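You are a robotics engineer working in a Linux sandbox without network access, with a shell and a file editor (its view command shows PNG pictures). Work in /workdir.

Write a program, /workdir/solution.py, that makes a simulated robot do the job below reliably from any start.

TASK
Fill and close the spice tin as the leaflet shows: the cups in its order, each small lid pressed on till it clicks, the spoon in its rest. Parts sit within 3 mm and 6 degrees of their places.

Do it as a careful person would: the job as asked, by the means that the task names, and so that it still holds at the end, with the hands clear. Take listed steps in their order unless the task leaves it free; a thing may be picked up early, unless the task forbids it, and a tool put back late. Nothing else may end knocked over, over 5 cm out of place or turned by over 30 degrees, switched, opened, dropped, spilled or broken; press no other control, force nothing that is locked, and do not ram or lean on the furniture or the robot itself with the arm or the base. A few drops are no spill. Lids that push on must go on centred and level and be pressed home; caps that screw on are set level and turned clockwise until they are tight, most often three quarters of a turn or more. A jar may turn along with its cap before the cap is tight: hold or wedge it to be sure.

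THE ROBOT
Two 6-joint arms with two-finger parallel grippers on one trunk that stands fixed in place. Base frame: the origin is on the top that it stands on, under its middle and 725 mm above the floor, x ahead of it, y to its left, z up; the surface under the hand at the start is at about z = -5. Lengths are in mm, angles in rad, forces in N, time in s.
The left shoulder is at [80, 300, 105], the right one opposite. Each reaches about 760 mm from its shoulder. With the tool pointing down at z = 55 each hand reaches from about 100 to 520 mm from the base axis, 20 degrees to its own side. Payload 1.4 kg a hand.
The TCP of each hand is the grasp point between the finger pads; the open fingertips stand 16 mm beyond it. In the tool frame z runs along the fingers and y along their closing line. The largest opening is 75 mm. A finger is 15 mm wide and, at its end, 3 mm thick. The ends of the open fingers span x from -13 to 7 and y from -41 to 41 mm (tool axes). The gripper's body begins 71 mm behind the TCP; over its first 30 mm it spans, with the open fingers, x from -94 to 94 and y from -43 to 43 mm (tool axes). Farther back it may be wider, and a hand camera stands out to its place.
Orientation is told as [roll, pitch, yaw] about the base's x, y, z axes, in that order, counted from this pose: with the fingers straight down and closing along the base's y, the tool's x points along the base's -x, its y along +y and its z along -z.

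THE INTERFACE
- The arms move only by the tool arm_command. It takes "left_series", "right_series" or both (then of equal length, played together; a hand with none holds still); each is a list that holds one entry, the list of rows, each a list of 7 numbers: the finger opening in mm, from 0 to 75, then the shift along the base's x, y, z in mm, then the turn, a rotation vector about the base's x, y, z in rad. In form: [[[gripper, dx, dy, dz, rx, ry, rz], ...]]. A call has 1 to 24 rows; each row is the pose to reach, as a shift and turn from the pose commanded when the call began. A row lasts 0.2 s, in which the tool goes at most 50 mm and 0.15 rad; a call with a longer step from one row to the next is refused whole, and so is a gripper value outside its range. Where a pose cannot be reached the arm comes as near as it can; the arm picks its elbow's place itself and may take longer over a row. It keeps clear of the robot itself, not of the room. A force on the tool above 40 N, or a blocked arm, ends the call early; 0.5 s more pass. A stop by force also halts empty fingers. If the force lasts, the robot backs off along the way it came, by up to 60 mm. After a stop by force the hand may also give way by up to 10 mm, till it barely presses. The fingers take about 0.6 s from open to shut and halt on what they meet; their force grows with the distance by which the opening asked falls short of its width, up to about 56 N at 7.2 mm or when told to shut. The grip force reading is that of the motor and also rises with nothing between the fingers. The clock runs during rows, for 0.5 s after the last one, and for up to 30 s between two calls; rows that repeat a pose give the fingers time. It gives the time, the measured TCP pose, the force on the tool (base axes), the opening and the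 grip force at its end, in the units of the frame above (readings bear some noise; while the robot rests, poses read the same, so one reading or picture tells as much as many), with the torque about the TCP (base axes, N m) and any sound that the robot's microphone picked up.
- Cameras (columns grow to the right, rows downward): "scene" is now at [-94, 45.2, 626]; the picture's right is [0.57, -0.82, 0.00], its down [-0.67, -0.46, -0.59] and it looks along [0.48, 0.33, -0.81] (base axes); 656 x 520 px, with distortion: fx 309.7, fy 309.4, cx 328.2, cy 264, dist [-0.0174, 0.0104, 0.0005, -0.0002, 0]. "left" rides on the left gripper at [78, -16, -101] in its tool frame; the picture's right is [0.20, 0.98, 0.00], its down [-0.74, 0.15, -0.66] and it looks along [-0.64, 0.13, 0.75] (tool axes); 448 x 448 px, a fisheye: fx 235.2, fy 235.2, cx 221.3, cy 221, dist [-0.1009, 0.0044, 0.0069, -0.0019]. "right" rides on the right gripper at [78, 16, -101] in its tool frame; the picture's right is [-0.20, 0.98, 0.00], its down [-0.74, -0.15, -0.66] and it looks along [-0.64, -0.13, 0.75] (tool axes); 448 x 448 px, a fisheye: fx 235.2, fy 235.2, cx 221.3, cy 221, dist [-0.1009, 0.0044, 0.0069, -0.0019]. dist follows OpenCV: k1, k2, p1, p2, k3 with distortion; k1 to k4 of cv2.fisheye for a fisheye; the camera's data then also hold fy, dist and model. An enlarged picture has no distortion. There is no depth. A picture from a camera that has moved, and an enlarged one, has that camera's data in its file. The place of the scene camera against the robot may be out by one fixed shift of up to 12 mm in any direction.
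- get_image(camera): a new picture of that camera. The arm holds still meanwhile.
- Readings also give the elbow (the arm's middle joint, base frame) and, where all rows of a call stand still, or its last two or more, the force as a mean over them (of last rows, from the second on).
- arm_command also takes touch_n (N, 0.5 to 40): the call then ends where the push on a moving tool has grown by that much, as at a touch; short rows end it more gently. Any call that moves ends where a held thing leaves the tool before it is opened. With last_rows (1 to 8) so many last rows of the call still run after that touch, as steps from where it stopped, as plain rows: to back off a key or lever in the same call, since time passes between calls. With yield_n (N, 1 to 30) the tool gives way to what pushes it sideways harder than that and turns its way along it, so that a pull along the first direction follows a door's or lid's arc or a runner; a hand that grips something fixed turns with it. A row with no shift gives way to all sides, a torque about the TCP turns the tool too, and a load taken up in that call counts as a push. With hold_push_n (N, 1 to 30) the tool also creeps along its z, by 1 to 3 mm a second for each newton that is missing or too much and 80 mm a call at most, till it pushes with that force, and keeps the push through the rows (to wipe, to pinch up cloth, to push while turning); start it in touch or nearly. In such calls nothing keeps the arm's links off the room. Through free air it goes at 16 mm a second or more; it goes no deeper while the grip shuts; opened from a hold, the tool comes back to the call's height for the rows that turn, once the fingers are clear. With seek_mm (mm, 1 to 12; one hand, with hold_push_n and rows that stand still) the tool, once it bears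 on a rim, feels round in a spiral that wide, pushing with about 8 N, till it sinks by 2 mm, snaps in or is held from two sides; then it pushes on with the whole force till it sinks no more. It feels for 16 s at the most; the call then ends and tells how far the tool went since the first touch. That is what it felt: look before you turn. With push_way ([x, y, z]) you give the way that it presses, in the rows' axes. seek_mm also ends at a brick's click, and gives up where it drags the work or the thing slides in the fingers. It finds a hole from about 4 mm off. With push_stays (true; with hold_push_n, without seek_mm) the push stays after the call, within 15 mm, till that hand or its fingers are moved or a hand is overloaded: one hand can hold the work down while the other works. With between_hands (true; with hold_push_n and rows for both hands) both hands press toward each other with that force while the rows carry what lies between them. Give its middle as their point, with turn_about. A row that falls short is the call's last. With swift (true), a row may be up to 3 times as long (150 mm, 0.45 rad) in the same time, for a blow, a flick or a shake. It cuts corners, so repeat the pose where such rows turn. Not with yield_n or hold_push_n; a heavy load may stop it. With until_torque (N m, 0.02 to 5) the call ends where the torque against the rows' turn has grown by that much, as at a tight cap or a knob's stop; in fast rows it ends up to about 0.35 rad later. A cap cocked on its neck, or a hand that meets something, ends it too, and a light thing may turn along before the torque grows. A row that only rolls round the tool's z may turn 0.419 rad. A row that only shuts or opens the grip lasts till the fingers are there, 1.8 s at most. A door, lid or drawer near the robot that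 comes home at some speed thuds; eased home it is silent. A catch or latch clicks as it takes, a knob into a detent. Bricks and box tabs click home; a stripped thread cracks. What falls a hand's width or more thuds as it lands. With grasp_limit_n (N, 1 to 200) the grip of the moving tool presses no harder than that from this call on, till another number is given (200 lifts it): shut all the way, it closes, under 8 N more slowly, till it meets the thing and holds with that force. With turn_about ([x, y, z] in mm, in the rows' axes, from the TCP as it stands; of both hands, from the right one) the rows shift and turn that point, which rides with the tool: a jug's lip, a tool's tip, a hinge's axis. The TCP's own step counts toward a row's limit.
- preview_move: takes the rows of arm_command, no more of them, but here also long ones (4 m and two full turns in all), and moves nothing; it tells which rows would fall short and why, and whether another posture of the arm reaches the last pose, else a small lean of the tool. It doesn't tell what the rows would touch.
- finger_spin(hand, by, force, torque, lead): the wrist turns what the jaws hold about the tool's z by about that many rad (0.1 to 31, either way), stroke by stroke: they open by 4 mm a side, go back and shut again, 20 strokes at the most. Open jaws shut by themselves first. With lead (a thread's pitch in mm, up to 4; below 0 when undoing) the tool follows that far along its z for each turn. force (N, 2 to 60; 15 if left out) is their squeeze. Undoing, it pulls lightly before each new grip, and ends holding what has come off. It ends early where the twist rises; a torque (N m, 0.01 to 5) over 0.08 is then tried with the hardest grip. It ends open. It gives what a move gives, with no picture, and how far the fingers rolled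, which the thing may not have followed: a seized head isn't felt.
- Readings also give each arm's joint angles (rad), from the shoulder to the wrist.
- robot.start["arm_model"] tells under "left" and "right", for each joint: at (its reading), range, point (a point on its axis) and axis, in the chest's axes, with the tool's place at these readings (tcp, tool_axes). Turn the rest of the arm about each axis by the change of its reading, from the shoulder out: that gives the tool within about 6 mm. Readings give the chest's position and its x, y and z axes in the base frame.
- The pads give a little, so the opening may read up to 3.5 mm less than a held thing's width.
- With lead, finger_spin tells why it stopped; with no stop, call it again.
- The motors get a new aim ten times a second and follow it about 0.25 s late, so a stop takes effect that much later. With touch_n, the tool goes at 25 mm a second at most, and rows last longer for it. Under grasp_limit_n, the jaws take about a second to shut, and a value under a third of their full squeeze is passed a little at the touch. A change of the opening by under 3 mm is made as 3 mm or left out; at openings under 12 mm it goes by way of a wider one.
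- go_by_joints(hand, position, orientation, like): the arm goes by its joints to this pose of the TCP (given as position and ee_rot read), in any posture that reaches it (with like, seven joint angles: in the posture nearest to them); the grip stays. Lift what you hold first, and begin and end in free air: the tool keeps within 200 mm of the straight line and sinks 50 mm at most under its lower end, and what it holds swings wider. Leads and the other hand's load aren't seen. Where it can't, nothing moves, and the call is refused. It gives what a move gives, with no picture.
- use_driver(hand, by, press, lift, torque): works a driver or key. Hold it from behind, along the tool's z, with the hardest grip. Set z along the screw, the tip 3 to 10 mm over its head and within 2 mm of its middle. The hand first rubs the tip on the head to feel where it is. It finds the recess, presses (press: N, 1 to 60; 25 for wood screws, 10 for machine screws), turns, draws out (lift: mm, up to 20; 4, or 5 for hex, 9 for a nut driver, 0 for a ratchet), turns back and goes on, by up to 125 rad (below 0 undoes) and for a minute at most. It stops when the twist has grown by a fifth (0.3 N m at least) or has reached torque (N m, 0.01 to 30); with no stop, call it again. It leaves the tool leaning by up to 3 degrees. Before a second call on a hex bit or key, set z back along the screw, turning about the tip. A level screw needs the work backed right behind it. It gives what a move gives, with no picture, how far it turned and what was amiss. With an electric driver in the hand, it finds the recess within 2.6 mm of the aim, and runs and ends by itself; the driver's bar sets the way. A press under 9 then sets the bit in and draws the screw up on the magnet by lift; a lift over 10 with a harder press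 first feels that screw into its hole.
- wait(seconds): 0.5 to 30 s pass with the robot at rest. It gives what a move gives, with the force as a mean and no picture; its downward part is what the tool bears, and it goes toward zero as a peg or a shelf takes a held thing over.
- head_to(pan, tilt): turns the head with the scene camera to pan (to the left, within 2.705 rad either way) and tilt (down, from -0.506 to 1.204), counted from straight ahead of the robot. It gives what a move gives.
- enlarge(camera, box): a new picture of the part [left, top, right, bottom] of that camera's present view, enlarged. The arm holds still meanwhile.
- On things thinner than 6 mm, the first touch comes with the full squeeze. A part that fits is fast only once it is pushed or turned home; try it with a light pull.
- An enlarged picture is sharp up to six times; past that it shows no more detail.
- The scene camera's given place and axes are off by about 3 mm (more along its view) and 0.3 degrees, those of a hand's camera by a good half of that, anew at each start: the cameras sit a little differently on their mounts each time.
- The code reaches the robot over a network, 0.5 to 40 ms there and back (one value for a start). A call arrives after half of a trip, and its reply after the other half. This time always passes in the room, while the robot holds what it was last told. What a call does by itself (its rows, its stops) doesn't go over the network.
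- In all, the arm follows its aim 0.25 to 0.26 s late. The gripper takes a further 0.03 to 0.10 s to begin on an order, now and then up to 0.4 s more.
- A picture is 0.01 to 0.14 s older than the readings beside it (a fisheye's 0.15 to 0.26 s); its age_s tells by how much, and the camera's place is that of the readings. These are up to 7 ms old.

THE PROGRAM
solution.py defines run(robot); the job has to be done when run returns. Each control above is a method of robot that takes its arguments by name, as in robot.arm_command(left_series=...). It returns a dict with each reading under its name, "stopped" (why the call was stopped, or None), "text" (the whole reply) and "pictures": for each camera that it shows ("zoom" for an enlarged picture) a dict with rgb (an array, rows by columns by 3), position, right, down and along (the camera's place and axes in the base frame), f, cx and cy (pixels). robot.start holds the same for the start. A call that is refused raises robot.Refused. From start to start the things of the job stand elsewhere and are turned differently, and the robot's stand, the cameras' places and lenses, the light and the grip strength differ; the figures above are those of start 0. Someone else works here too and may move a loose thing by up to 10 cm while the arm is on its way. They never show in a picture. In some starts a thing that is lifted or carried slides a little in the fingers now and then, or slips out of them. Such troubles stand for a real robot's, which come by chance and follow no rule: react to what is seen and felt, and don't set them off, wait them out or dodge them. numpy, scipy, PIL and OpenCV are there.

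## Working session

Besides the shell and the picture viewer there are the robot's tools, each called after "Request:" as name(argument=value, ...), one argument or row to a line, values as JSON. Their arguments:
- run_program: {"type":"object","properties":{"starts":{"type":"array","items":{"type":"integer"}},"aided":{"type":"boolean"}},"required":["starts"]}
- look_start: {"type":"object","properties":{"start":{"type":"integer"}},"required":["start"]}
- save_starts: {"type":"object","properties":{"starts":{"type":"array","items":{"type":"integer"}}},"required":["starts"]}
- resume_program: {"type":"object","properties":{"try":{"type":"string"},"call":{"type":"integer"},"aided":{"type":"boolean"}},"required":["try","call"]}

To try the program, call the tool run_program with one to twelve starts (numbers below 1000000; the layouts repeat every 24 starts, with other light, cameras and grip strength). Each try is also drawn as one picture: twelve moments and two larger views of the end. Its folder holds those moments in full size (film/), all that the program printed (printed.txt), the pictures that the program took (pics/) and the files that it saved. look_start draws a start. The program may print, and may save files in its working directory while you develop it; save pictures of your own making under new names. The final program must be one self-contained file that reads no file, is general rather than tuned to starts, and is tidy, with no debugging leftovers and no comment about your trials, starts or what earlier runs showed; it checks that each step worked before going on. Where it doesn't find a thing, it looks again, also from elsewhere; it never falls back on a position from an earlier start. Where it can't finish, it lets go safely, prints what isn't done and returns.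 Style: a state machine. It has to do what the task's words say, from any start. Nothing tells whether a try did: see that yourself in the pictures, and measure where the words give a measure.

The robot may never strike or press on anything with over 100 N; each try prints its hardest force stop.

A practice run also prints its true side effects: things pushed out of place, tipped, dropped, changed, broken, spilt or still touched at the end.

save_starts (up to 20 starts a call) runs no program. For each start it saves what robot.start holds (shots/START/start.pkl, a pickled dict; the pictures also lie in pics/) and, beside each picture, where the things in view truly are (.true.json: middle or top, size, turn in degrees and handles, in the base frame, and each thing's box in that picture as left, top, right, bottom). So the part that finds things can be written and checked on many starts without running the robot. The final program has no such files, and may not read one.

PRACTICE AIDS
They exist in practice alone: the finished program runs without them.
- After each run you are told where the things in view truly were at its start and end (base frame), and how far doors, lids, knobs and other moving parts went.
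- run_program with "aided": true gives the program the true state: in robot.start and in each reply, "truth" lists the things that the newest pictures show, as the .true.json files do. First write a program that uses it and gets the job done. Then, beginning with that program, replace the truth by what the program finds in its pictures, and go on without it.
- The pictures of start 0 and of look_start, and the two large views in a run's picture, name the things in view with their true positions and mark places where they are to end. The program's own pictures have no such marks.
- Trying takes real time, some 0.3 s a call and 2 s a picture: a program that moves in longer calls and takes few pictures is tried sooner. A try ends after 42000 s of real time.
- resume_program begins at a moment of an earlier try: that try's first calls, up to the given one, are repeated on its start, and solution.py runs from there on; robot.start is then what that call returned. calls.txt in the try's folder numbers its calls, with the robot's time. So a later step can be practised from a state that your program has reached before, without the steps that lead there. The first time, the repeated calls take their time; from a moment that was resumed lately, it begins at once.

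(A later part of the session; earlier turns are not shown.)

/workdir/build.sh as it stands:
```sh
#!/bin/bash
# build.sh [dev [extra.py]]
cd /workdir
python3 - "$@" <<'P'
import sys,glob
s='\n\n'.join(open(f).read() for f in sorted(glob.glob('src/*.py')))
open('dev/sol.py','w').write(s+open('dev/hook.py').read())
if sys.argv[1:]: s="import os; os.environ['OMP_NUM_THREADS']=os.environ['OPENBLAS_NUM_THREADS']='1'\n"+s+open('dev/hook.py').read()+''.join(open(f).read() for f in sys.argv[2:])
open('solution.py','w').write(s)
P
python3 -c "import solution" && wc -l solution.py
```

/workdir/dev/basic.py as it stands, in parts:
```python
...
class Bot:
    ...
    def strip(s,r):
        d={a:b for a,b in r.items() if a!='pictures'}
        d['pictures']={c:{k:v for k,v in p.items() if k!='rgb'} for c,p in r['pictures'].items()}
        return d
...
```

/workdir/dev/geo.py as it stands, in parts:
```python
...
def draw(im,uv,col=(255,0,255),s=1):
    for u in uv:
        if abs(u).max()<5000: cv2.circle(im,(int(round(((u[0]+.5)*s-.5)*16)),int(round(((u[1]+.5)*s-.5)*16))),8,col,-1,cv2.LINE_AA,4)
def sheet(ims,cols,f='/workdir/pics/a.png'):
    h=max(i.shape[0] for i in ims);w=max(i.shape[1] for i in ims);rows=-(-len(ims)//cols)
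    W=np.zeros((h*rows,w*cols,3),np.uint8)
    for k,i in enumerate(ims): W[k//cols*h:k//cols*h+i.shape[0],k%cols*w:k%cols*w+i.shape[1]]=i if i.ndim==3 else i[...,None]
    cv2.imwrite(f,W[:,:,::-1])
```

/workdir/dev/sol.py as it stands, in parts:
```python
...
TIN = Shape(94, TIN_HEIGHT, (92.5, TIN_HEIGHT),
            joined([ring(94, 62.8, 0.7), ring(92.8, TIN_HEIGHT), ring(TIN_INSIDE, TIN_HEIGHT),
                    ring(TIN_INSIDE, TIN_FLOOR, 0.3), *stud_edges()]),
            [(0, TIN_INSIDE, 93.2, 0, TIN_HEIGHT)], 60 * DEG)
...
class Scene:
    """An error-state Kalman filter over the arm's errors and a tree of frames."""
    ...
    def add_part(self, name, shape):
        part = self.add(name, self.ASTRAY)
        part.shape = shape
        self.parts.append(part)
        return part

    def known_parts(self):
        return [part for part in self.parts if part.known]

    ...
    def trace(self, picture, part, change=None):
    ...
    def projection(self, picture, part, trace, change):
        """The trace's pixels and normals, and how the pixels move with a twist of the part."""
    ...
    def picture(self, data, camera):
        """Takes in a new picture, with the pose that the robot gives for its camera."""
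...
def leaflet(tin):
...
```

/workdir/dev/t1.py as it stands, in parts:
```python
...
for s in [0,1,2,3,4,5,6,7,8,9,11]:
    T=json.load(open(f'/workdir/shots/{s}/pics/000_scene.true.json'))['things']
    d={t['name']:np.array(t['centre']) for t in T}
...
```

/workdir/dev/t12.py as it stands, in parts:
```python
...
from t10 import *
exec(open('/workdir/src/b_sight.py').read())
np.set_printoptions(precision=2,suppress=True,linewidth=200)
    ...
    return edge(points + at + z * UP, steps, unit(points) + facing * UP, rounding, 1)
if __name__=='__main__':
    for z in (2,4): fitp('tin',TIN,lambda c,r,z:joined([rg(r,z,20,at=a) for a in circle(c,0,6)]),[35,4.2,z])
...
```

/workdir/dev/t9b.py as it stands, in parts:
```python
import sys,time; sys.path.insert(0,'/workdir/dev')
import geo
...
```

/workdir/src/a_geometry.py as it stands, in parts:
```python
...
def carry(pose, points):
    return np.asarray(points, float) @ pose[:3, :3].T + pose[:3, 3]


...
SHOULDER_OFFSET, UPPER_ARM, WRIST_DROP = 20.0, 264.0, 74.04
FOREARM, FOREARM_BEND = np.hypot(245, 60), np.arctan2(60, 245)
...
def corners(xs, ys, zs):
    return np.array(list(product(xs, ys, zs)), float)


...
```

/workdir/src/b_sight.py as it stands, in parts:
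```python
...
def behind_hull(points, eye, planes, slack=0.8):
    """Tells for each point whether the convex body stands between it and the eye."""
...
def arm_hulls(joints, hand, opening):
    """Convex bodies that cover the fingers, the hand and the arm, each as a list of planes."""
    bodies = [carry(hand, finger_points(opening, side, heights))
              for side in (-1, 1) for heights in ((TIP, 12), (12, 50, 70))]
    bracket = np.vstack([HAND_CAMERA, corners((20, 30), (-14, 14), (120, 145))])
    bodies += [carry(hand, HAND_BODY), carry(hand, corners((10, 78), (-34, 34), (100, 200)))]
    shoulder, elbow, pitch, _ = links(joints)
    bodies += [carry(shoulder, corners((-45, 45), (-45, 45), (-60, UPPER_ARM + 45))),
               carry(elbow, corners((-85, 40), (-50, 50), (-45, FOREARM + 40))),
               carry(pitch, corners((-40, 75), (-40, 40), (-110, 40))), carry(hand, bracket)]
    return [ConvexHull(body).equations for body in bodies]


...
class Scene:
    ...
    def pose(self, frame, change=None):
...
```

Request:
run_program(
  starts=[0,1],
  aided=true,
)

```text
start 0: the program ran to its end; ended at 72 s after 58 calls; force stops 0; side effects: none; picture: runs/008_start0/film.png
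truly, at the start (base frame, mm): round spice tin middle [268.0, 364.0, 36.0], turned -91.0 degrees; salt cup middle [182.0, 687.0, 21.0], turned -91.0 degrees; turmeric cup middle [180.0, 603.0, 21.0], turned -91.0 degrees; chilli cup middle [184.0, 771.0, 21.0], turned -91.0 degrees; mustard cup middle [178.0, 519.0, 21.0], turned -91.0 degrees; fennel cup middle [268.0, 685.0, 21.0], turned -91.0 degrees; cumin cup middle [264.0, 517.0, 21.0], turned -91.0 degrees; rock salt cup middle [266.0, 601.0, 21.0], turned -91.0 degrees; big tin lid middle [368.0, 62.0, 21.0], turned -91.0 degrees; spice spoon middle [287.0, 769.0, 10.0], turned -1.0 degrees; small cup lid middle [167.0, 216.0, 15.0], turned -91.0 degrees; small cup lid middle [237.0, 215.0, 15.0], turned -91.0 degrees; small cup lid middle [165.0, 132.0, 15.0], turned -91.0 degrees; small cup lid middle [235.0, 131.0, 15.0], turned -91.0 degrees; small cup lid middle [164.0, 48.0, 15.0], turned -91.0 degrees; small cup lid middle [234.0, 47.0, 15.0], turned -91.0 degrees
truly, at the end (base frame, mm): round spice tin middle [268.0, 364.0, 36.0], turned -91.0 degrees; salt cup middle [182.0, 687.0, 21.0], turned -91.0 degrees; chilli cup middle [184.0, 771.0, 21.0], turned -91.0 degrees; mustard cup middle [178.0, 519.0, 21.0], turned -91.0 degrees; fennel cup middle [268.0, 685.0, 21.0], turned -91.0 degrees; cumin cup middle [264.0, 517.0, 21.0], turned -91.0 degrees; rock salt cup middle [266.0, 601.0, 21.0], turned -91.0 degrees; big tin lid middle [368.0, 62.0, 21.0], turned -91.0 degrees; spice spoon middle [287.0, 769.0, 10.0], turned -1.0 degrees; small cup lid middle [167.0, 216.0, 15.0], turned -91.0 degrees; small cup lid middle [237.0, 215.0, 15.0], turned -91.0 degrees; small cup lid middle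 [165.0, 132.0, 15.0], turned -91.0 degrees; small cup lid middle [235.0, 131.0, 15.0], turned -91.0 degrees; small cup lid middle [164.0, 48.0, 15.0], turned -91.0 degrees; small cup lid middle [234.0, 47.0, 15.0], turned -91.0 degrees; small cup lid middle [162.0, -36.0, 15.0], turned -91.0 degrees
undone ['salt cup'] [] cpu 25

start 1: the program ran to its end; ended at 68 s after 63 calls; force stops 0; side effects: none; picture: runs/008_start1/film.png
truly, at the start (base frame, mm): round spice tin middle [316.0, 338.0, 39.0], turned -102.0 degrees; salt cup middle [294.0, 672.0, 24.0], turned -102.0 degrees; turmeric cup middle [276.0, 590.0, 24.0], turned -102.0 degrees; chilli cup middle [311.0, 754.0, 24.0], turned -102.0 degrees; mustard cup middle [258.0, 508.0, 24.0], turned -102.0 degrees; fennel cup middle [378.0, 654.0, 24.0], turned -102.0 degrees; cumin cup middle [342.0, 489.0, 24.0], turned -102.0 degrees; rock salt cup middle [360.0, 571.0, 24.0], turned -102.0 degrees; big tin lid middle [357.0, 22.0, 23.0], turned -102.0 degrees; spice spoon middle [412.0, 732.0, 12.0], turned -12.0 degrees; small cup lid middle [189.0, 212.0, 17.0], turned -102.0 degrees; small cup lid middle [258.0, 198.0, 17.0], turned -102.0 degrees; small cup lid middle [172.0, 130.0, 17.0], turned -102.0 degrees; small cup lid middle [240.0, 115.0, 17.0], turned -102.0 degrees; small cup lid middle [154.0, 48.0, 17.0], turned -102.0 degrees; small cup lid middle [222.0, 33.0, 17.0], turned -102.0 degrees
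truly, at the end (base frame, mm): round spice tin middle [316.0, 338.0, 39.0], turned -102.0 degrees; salt cup middle [294.0, 672.0, 24.0], turned -102.0 degrees; turmeric cup middle [276.0, 590.0, 24.0], turned -102.0 degrees; chilli cup middle [311.0, 754.0, 24.0], turned -102.0 degrees; mustard cup middle [258.0, 508.0, 24.0], turned -102.0 degrees; fennel cup middle [378.0, 654.0, 24.0], turned -102.0 degrees; cumin cup middle [342.0, 489.0, 24.0], turned -102.0 degrees; rock salt cup middle [360.0, 571.0, 24.0], turned -102.0 degrees; big tin lid middle [357.0, 22.0, 23.0], turned -102.0 degrees; spice spoon middle [412.0, 732.0, 12.0], turned -12.0 degrees; small cup lid middle [189.0, 212.0, 17.0], turned -102.0 degrees; small cup lid middle [258.0, 198.0, 17.0], turned -102.0 degrees; small cup lid middle [172.0, 130.0, 17.0], turned -102.0 degrees; small cup lid middle [240.0, 115.0, 17.0], turned -102.0 degrees; small cup lid middle [154.0, 48.0, 17.0], turned -102.0 degrees; small cup lid middle [222.0, 33.0, 17.0], turned -102.0 degrees
undone ['salt cup'] [] cpu 21
```

```bash
cd /workdir; cut -c1-330 runs/008_start*/out.txt | grep -v "r g"; sed -n 1,3p runs/008_start0/texts.txt | cut -c1-200; grep "r g" runs/008_start0/out.txt | head -3
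```

```text
SURVEY  cpu0
  #4 S   
  #4 search 2.3s T[268.5 358.4  -0.    0.4] c0[264.6 511.8  -0.    0. ][30.9  7.  14.2] l0[236.3 124.7  -0.    0. ] l1[168.1 210.2   0.   -0. ] l2[238.1 208.7   0.   -0. ]
  #5 S T:81 c0:95  
  #5 search 0.6s
  #6 S T:88 c0:95  
  #6 search 0.5s
  #7 S l0:100 l2:93  
  #7 search 1.7s l3[234.6  39.9   0.    0. ] l4[166.2 125.6   0.    0. ] B[368.2  55.2  -0.   -1.2]
  #8 S l0:100 l1:98 l2:97 l3:100 l4:99 B:86 T:62  
  #8 search 0.6s l5[162.9 -42.6   0.   -0. ] l6[164.6  41.5   0.    0. ]
  #9 S l0:100 l1:100 l2:95 l3:100 l4:99 l5:99 l6:97 B:84  
  #9 search 0.3s
  #10 S T:87 c0:96  
  #10 search 0.5s
  #13 S l0:97 l1:97 l2:96 l4:98 T:63  
  #13 search 0.3s
  #14 S   
  #14 search 0.6s c1[181.2 681.2   0.    0. ][91.1 -1.5  5. ] c2[182.8 765.1  -0.   -0. ][47.3 48.3 32.8] c3[179.6 597.1   0.    0. ][68.  13.5 61.3]
  #15 S c1:77 c2:77 c3:70  
  #15 search 0.4s
  #16 S l0:98 l2:94 l3:98 l4:99 B:82  
  #16 search 0.3s
  #17 S T:66 l0:98 l1:100 l2:96 l3:98 l4:97 l5:99 l6:98 B:80  
  #17 search 0.3s
  #18 S l0:97 l1:99 l2:96 l3:99 l4:97 l5:99 l6:96 B:82  
  #18 search 0.3s
  #19 S c3:65  
  #19 search 0.3s
  #21 S T:78 c0:92 l0:100 l1:98 l2:96 l4:98  
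  #21 search 0.4s
  #22 S T:82 c0:91 c1:69 c2:73  
  #22 search 0.3s
  #23 S c0:94 c1:71 c2:79  
  #23 search 0.4s
  #24 S l0:100 l2:96 l3:100 l4:99 B:88  
  #24 search 0.4s
  #25 S T:65 l0:100 l1:97 l2:94 l3:100 l4:99 l5:99 l6:98 B:85  
  #25 search 0.3s
  #26 S l0:100 l1:99 l2:95 l3:100 l4:100 l5:99 l6:97 B:83  
  #26 search 0.4s
  #27 S T:87 c0:92  
  #27 search 0.6s
  #29 S T:72 l0:100 l1:99 l2:97 l4:99  
  #29 search 0.4s
  #30 S T:76 c1:73 c2:72 c3:71  
  #30 search 0.4s
  #31 S c1:78 c2:77 c3:73  
  #31 search 0.4s
  #32 S l0:100 l2:95 l3:100 l4:99 B:88  
  #32 search 0.3s
  #33 S l0:100 l1:98 l2:96 l3:100 l4:99 l5:99 l6:97 B:85 T:62  
  #33 search 0.2s
  #34 S l0:100 l1:97 l2:97 l3:100 l4:99 l5:99 l6:98 B:84  
  #34 search 0.5s
  #35 S T:84 c3:68  
  #35 search 0.4s
  #37 S T:68 l0:100 l1:98 l2:96 l4:98  
  #37 search 0.4s
  #38 S T:68 c1:71 c2:74 c3:70  
  #38 search 0.4s
  #39 S c1:76 c2:77 c3:76  
  #39 search 0.4s
  #40 S l0:100 l2:96 l3:100 l4:99 B:88  
  #40 search 0.3s
  #41 S l0:100 l1:98 l2:95 l3:100 l4:100 l5:99 l6:97 B:85 T:60  
  #41 search 0.3s
  #42 S l0:100 l1:100 l2:96 l3:100 l4:99 l5:99 l6:97 B:83  
  #42 search 0.4s
  #43 S T:71  
  #43 search 0.4s
  #45 S T:70 l0:98 l1:97 l2:95 l4:97  
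  #45 search 0.4s
  #46 S c1:72 c2:73 c3:67  
  #46 search 0.7s c4[177.7 513.4   0.    0. ][22.   1.2  1.8] c5[267.2 679.7   0.   -0. ][ 47.8 -15.1  30.1] c6[265.4 596.   -0.    0. ][59.8 16.7 11.9] S[315.1 763.   -0.   -0.9]
CALIBRATE  cpu24
  #48 L S:77 c1:85 c3:98 c0:93 c6:93 c5:76 c2:72  
  #50 L c0:97 c1:86 c2:83 c3:85 c4:90 c5:77 c6:76  
  #52 L T:83 l2:94  
  #54 L T:75 c5:70 c6:75 l0:91 l1:84 l2:90 l3:96 l4:100 B:78  
  #56 L l0:99 l2:100 l3:97 l4:100 l5:100 l6:100 B:74  
  #58 L l0:97 l1:100 l2:96 l3:100 l4:100 l5:96 l6:100 B:89  
  arm [-0.6  0.4  1.   2.6 -2.   3.5 13.6 -3.1 -4.7  0.2 -0.9  0.1  0.2  0.  -0. ] seat [ 0.   0.5  0.6 -0.   0.2  0. ]
Not done: salt cup, mustard cup, chilli cup, turmeric cup, rock salt cup, cumin cup, fennel cup, lid of the salt cup, lid of the mustard cup, lid of the chilli cup, lid of the turmeric cup, lid of the rock salt cup, lid of the cumin cup, lid of the fennel cup, big lid, spoon
SURVEY  cpu0
  #4 S   
  #4 search 2.6s T[309.8 340.9   0.  -12.7] c0[336.6 492.   -0.   -0. ][56.9 13.8 24. ] c1[354.8 573.6  -0.    0. ][97.4 -0.9  8.4] l0[183.2 216.5   0.   -0. ] l1[233.1 118.9   0.    0. ] l2[266.5 526.7  -0.   -0. ]
  #5 S T:70 c0:92 c1:74 l2:68  
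  #5 search 1.1s c2[373.  655.6  -0.    0. ][ 89.8 -18.4  50. ] S[435.6 727.   -0.  -12.6]
  #6 S c0:97 c1:80 c2:78 l2:68 S:86  
  #6 search 0.6s
  #7 S T:76 l0:100 l1:75  
  #7 search 0.9s l3[165.1 134.9   0.    0. ] B[348.8  25.4  -0.  -12. ]
  #8 S l0:100 l1:75 l3:100 B:79 MISS T 
  #8 search 0.6s l4[127.6 -29.6   0.   -0. ] l5[145.9  52.7   0.    0. ] l6[251.  201.6   0.   -0. ]
  #9 S l0:99 l1:73 l3:100 l4:100 l5:98 B:71 l6:59  
  #9 search 0.3s
  #10 S T:85 c0:94 c1:78 c2:77 S:86 l2:65  
  #10 search 0.1s
  #13 S l0:99 l1:78 l3:98 l6:59  
  #13 search 0.1s
  #14 S   
  #14 search 0.1s
  #15 S   
  #15 search 0.1s
  #16 S l0:100 l1:80 l3:100 B:69 l6:58  
  #16 search 0.1s
  #17 S l0:100 l1:81 l3:100 l4:100 l5:98 B:66 l6:62  
  #17 search 0.2s
  #18 S l0:98 l1:78 l3:99 l4:100 l5:99 B:63 l6:59  
  #18 search 0.3s
  #19 S   
  #19 search 0.1s
  #21 S T:71 c0:91 c1:66 l0:99 l1:73 l3:98 l6:59  
  #21 search 0.2s
  #22 S T:69 c0:93 c1:72  
  #22 search 0.1s
  #23 S c0:97 c1:76  
  #23 search 0.1s
  #24 S T:76 l0:100 l1:75 l3:99 B:80 l6:60  
  #24 search 0.2s
  #25 S l0:100 l1:75 l3:100 l4:100 l5:100 l6:68 B:79 MISS T 
  #25 search 0.2s
  #26 S l0:99 l1:74 l3:100 l4:100 l5:100 B:70 l6:59  
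  #26 search 0.2s
  #27 S T:84 c0:93 c1:73  
  #27 search 0.1s
  #29 S T:73 l0:100 l1:73 l3:97 l6:72  
  #29 search 0.2s
  #30 S T:70  
  #30 search 0.1s
  #31 S   
  #31 search 0.1s
  #32 S T:80 l0:100 l1:74 l3:100 l6:73 B:80  
  #32 search 0.2s
  #33 S l0:100 l1:75 l3:100 l4:100 l5:100 l6:77 B:79 T:57  
  #33 search 0.2s
  #34 S l0:99 l1:73 l3:100 l4:100 l5:99 l6:72 B:71  
  #34 search 0.3s
  #35 S T:88  
  #35 search 0.1s
  #37 S T:70 l0:96 l1:72 l3:93 l6:59  
  #37 search 0.2s
  #38 S T:69  
  #38 search 0.1s
  #39 S   
  #39 search 0.1s
  #40 S T:73 l0:100 l1:75 l3:99 B:81 l6:59  
  #40 search 0.2s
  #41 S l0:100 l1:75 l3:100 l4:100 l5:99 l6:66 B:80  
  #41 search 0.2s
  #42 S l0:100 l1:73 l3:100 l4:100 l5:99 B:71 l6:60  
  #42 search 0.3s
  #43 S T:88  
  #43 search 0.1s
  #45 S T:66 c2:94 l0:98 l1:85 l3:99 l6:66  
  #45 search 0.1s
  #46 S c2:84 S:100  
  #46 search 0.3s c3[288.7 674.1  -0.   -0. ][99.7 -0.  -0. ] c4[306.9 755.3  -0.    0. ][66.9 48.  32.9] c5[270.6 592.7  -0.    0. ][ 97.2 -16.8  66.9]
  #47 S c2:87 c3:76 c4:78 c5:75 S:100  
  #47 search 0.1s
  #48 S T:78 l0:100 l1:86 l3:98 l6:68 B:80  
  #48 search 0.1s
  #49 S l0:100 l1:85 l3:99 l4:100 l5:100 l6:74 B:78 T:57  
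  #49 search 0.2s
  #50 S l0:100 l1:85 l3:98 l4:100 l5:99 l6:65 B:70  
  #50 search 0.2s
  #51 S c2:84 c3:75 c4:78 c5:75 S:100  
  #51 search 0.1s
CALIBRATE  cpu20
  #53 L c0:93 c1:94 c2:73 c3:79 c5:93 S:87 c4:57 MISS l2 
  #55 L c0:91 c1:87 c2:70 c3:76 c5:72 S:87 MISS l2 
  #57 L T:89 c0:80 c1:81  
  #59 L T:84 c3:87 c4:85 c5:86 l0:99 l1:97 l3:100 l6:95 B:74  
  #61 L l1:100 l3:100 l4:100 l5:100 l6:100 B:75  
  #63 L l0:100 l1:99 l3:100 l4:94 l5:100 l6:98 B:87  
  arm [  0.2   0.7   0.3  -2.   -0.1  -1.  -14.7   4.3  -7.6  -0.2  -1.4  -0.    0.3  -0.   -0. ] seat [-0.2  0.5  0.1  0.   0.3  0. ]
Not done: salt cup, mustard cup, chilli cup, turmeric cup, rock salt cup, cumin cup, fennel cup, lid of the salt cup, lid of the mustard cup, lid of the chilli cup, lid of the turmeric cup, lid of the rock salt cup, lid of the cumin cup, lid of the fennel cup, big lid, spoon
#1 head_to {'pan': 0.5, 'tilt': 0.95}
time_s: 1.1
left_position: [399.5, 297.7, 115.3]
  #3 t6 23r g75 [-513.1  209.    34.7    8.9   -3.8  129.7] p [-113.3, 506.2, 149.6] F [0.0, 0.4, 0.1] o 75.1  
  #11 t19 22r g75 [ 439.  -335.7    0.4   -0.1    0.1 -156. ] p [325.2, 171.8, 151.6] F [-0.3, 0.8, 0.5] o 75.1  
  #12 t20 6r g75 [-53.6 -82.6   0.    0.    0.  -19. ] p [271.3, 90.3, 151.2] F [-0.7, 0.2, 0.3] o 75.1  
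```

```bash
cd /workdir; cat > dev/rep.py <<'E'
import os; os.environ['OMP_NUM_THREADS']=os.environ['OPENBLAS_NUM_THREADS']='1'
import sys,glob; sys.path.insert(0,'/workdir/dev')
from sol import *
import geo
def blank():
    S=Scene(); t=S.add_part('tin',TIN)
    for n,s in enumerate(leaflet(t)): S.add_part(f'part {n}',s.shape)
    return S
def restore(sn):
    S=blank(); S.arm_errors=sn['e']; S.covariance=sn['c'].copy(); S.joints=sn['j']; S.opening=sn['o']
    for f,(p,l,k,u,c) in zip(S.frames,sn['f']): f.parent=None if p is None else S.frames[p]; f.local=l; f.known=k; f.unsure=u; f.colour=c
    return S
def rdir(run): return glob.glob(f'/workdir/runs/*{run}')[0] if not os.path.isdir(run) else run
def load(run,n,after=False):
    d,cam,sn,truth=pickle.load(open(f'{rdir(run)}/obs/{n}.pkl','rb')); d['rgb']=cv2.imdecode(d['rgb'],1)
    if after and os.path.exists(f'{rdir(run)}/obs/{n}b.pkl'): sn=pickle.load(open(f'{rdir(run)}/obs/{n}b.pkl','rb'))[0]
    S=restore(sn); pic=S.picture(d,S.hand_camera if cam=='left' else S.head_camera); pic.truth=truth
    return S,pic
def overlay(S,pic,s=1.0,draw=True):
    im=cv2.resize(pic.rgb,None,fx=s,fy=s,interpolation=cv2.INTER_CUBIC)
    for p in S.known_parts() if draw else ():
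        t=S.trace(pic,p)
        if len(t.points): geo.draw(im,S.projection(pic,p,t,None)[0][::2],(0,255,255) if p.parent is S.hand else (255,0,255),s)
    return im
if __name__=='__main__':
    # rep.py cols size run:n[a|r] ...   a = after fit, r = raw
    ims=[]
    for a in sys.argv[3:]:
        if ':' in a: run,a=a.split(':')
        S,pic=load(run,int(a.strip('ar')),'a' in a); im=overlay(S,pic,int(sys.argv[2])/pic.size[0],'r' not in a); cv2.putText(im,run+':'+a,(3,14),0,.5,(255,255,0)); ims.append(im)
    geo.sheet(ims,int(sys.argv[1]))
E
python3 dev/rep.py 3 530 008_start0:5a 14a 46a 008_start1:4a 8r 46r
```

```text
(no output)
```

View /workdir/pics/a.png

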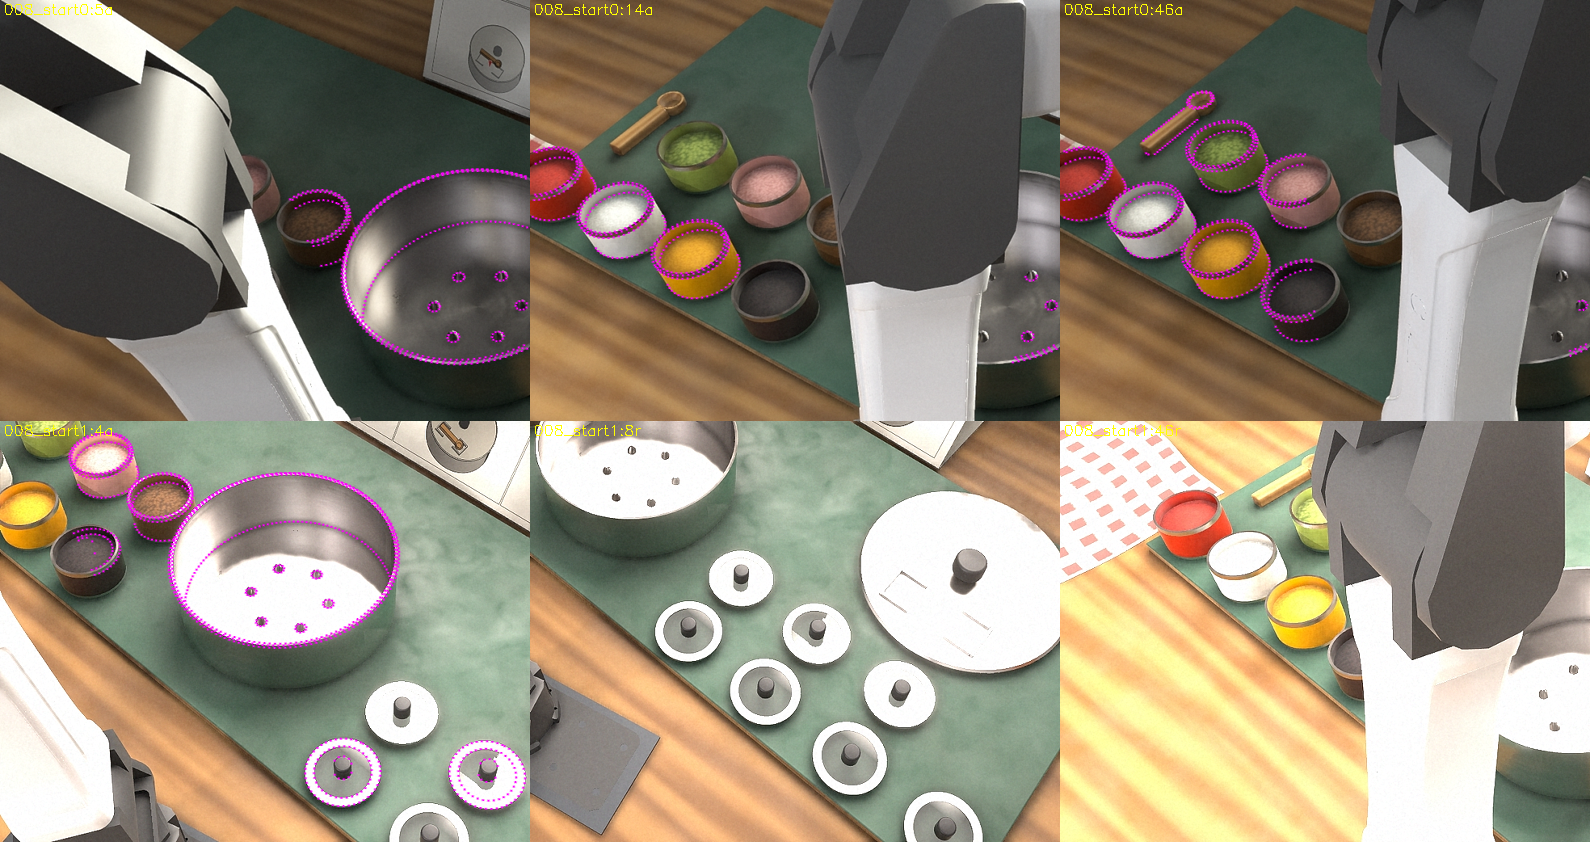

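Request:
save_starts(
  starts=[24,27,29,30,48,51,53,54,72,75,77,78,96,99,101,102,120,123,125,126],
)

```text
shots/24: start.pkl, pics/000_scene.true.json, pics/000_right.true.json, pics/000_left.true.json
shots/27: start.pkl, pics/000_scene.true.json, pics/000_right.true.json, pics/000_left.true.json
shots/29: start.pkl, pics/000_scene.true.json, pics/000_right.true.json, pics/000_left.true.json
shots/30: start.pkl, pics/000_scene.true.json, pics/000_right.true.json, pics/000_left.true.json
shots/48: start.pkl, pics/000_scene.true.json, pics/000_right.true.json, pics/000_left.true.json
shots/51: start.pkl, pics/000_scene.true.json, pics/000_right.true.json, pics/000_left.true.json
shots/53: start.pkl, pics/000_scene.true.json, pics/000_right.true.json, pics/000_left.true.json
shots/54: start.pkl, pics/000_scene.true.json, pics/000_right.true.json, pics/000_left.true.json
shots/72: start.pkl, pics/000_scene.true.json, pics/000_right.true.json, pics/000_left.true.json
shots/75: start.pkl, pics/000_scene.true.json, pics/000_right.true.json, pics/000_left.true.json
shots/77: start.pkl, pics/000_scene.true.json, pics/000_right.true.json, pics/000_left.true.json
shots/78: start.pkl, pics/000_scene.true.json, pics/000_right.true.json, pics/000_left.true.json
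shots/96: start.pkl, pics/000_scene.true.json, pics/000_right.true.json, pics/000_left.true.json
shots/99: start.pkl, pics/000_scene.true.json, pics/000_right.true.json, pics/000_left.true.json
shots/101: start.pkl, pics/000_scene.true.json, pics/000_right.true.json, pics/000_left.true.json
shots/102: start.pkl, pics/000_scene.true.json, pics/000_right.true.json, pics/000_left.true.json
shots/120: start.pkl, pics/000_scene.true.json, pics/000_right.true.json, pics/000_left.true.json
shots/123: start.pkl, pics/000_scene.true.json, pics/000_right.true.json, pics/000_left.true.json
shots/125: start.pkl, pics/000_scene.true.json, pics/000_right.true.json, pics/000_left.true.json
shots/126: start.pkl, pics/000_scene.true.json, pics/000_right.true.json, pics/000_left.true.json
```

```bash
cd /workdir; python3 - <<'E'
s=open('src/b_sight.py').read()
a=s.index("    bodies += [carry(shoulder"); b=s.index("    return [ConvexHull")
s=s[:a]+'''    bodies += [carry(shoulder, corners((-32, 32), (-34, 34), (-60, UPPER_ARM + 30))),
               carry(elbow, corners((-25, 35), (-45, 45), (-35, 70))),
               carry(elbow, np.vstack([corners((-85, -20), (-45, 45), (0, 60)),
                                       corners((-30, 30), (-34, 34), (FOREARM + 30,))])),
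               carry(pitch, corners((-35, 70), (-35, 35), (-105, 30))), carry(hand, bracket)]
'''+s[b:]
open('src/b_sight.py','w').write(s)
E
./build.sh dev; cat > dev/t16.py <<'E'
from rep import *
ims=[]
for run,n in (('008_start0',5),('008_start0',14),('008_start0',46),('008_start1',21),('008_start1',29),('008_start1',16)):
    S,pic=load(run,n,True); cam=S.pose(pic.camera)
    g=np.dstack(np.meshgrid(np.arange(pic.size[0]),np.arange(pic.size[1]))); r=np.dstack([(g-pic.centre)/pic.f,np.ones(g.shape[:2])])@cam[:3,:3].T
    P=(cam[:3,3]-r*cam[2,3]/r[...,2:]).reshape(-1,3); h=np.zeros(len(P),bool)
    for pl in S.hulls: h|=behind_hull(P,cam[:3,3],pl)
    im=pic.rgb.copy(); im[cv2.Canny(h.reshape(g.shape[:2]).astype(np.uint8)*255,1,1)>0]=(255,0,255); ims.append(cv2.resize(im,None,fx=.75,fy=.75,interpolation=cv2.INTER_AREA))
geo.sheet(ims,3)
E
python3 dev/t16.py
```

```text
1380 solution.py
```

View /workdir/pics/a.png

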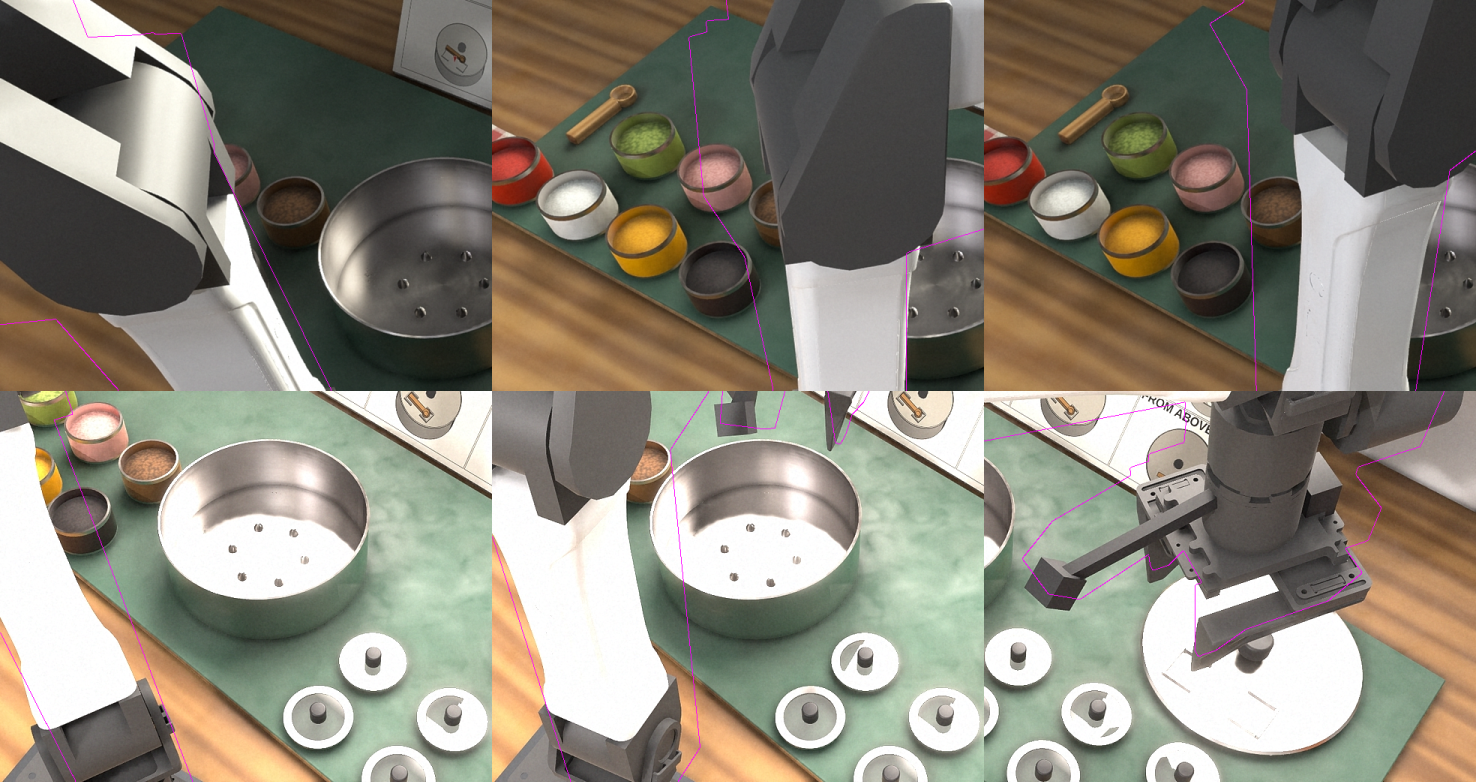

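```bash
cd /workdir; cat > dev/t17.py <<'E'
import json,glob,cv2,numpy as np,sys,pickle
sys.path.insert(0,'dev'); import geo
names=['salt','mustard','chilli','turmeric','rock salt','cumin','fennel']
rows=[];D=[]
for d in sorted(glob.glob('shots/*'),key=lambda d:int(d[6:])):
    if int(d[6:])%24 in (1,2,8,9): continue
    T={t['name']:t for t in (lambda j:j if isinstance(j,list) else [v for v in j.values() if isinstance(v,list)][0])(json.load(open(d+'/pics/000_scene.true.json')))}
    im=cv2.imread(d+'/pics/000_scene.png')[:,:,::-1]
    b=np.array([T[n+' cup']['box'] for n in names if n+' cup' in T]); x,y=b[:,:2].min(0).astype(int)-4
    rows.append(cv2.resize(im[y-10:y+90,x:x+120],None,fx=1.6,fy=1.6,interpolation=cv2.INTER_CUBIC)); cv2.putText(rows[-1],d[6:],(2,12),0,.45,(255,255,0))
    rows[-1]=np.vstack([rows[-1],cv2.resize(cv2.imread(d+'/pics/000_left.png')[:224,:,::-1],(192,96),interpolation=cv2.INTER_AREA)])
geo.sheet(rows,9)
E
python3 dev/t17.py
```

```text
Traceback (most recent call last):
  File "/workdir/dev/t17.py", line 9, in <module>
    b=np.array([T[n+' cup']['box'] for n in names if n+' cup' in T]); x,y=b[:,:2].min(0).astype(int)-4
                ~~~~~~~~~~~^^^^^^^
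KeyError: 'box'
```

View /workdir/pics/a.png

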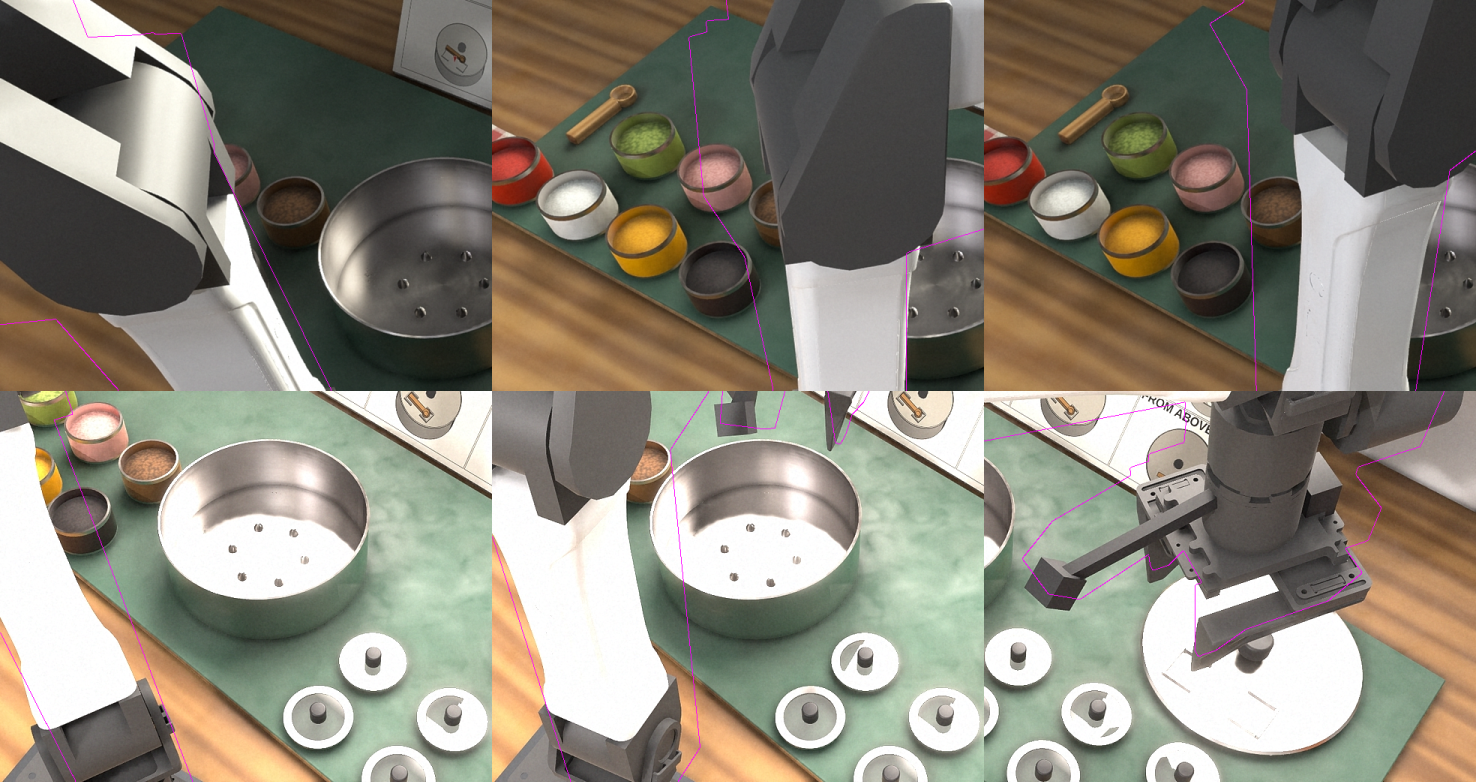

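```bash
cd /workdir; head -c 400 shots/0/pics/000_scene.true.json | tr -d ' \n'; sed -i "s/T\[n+' cup'\]\['box'\]/[v for k,v in T[n+' cup'].items() if 'box' in k][0]/" dev/t17.py; python3 dev/t17.py && echo ok
```

```text
{"time_s":0.0,"things":[{"name":"roundspicetin","centre":[268.0,364.0,36.0],"size":[188.0,188.0,64.0],"yaw":-91.0,"tilt":0,"foot_top_z":[4.0,68.0],"box":[266,212,345,286]},{"name":"saltcup","centre":[182.0,687.0,21.0],"size":[58.0,58.0,34.0],"yaw":-91.0,"tilt":0,"foot_top_z":[4.0,38.0],"box":[178,207,204,231]},{"name":"turmericcup","centre":[18Traceback (most recent call last):
  File "/workdir/dev/t17.py", line 9, in <module>
    b=np.array([[v for k,v in T[n+' cup'].items() if 'box' in k][0] for n in names if n+' cup' in T]); x,y=b[:,:2].min(0).astype(int)-4
                ~~~~~~~~~~~~~~~~~~~~~~~~~~~~~~~~~~~~~~~~~~~~~~~~^^^
IndexError: list index out of range
```

```bash
cd /workdir; sed -i "s/if n+' cup' in T\]/if 'box' in T.get(n+' cup',{})]/" dev/t17.py; python3 dev/t17.py && echo ok
```

```text
ok
```

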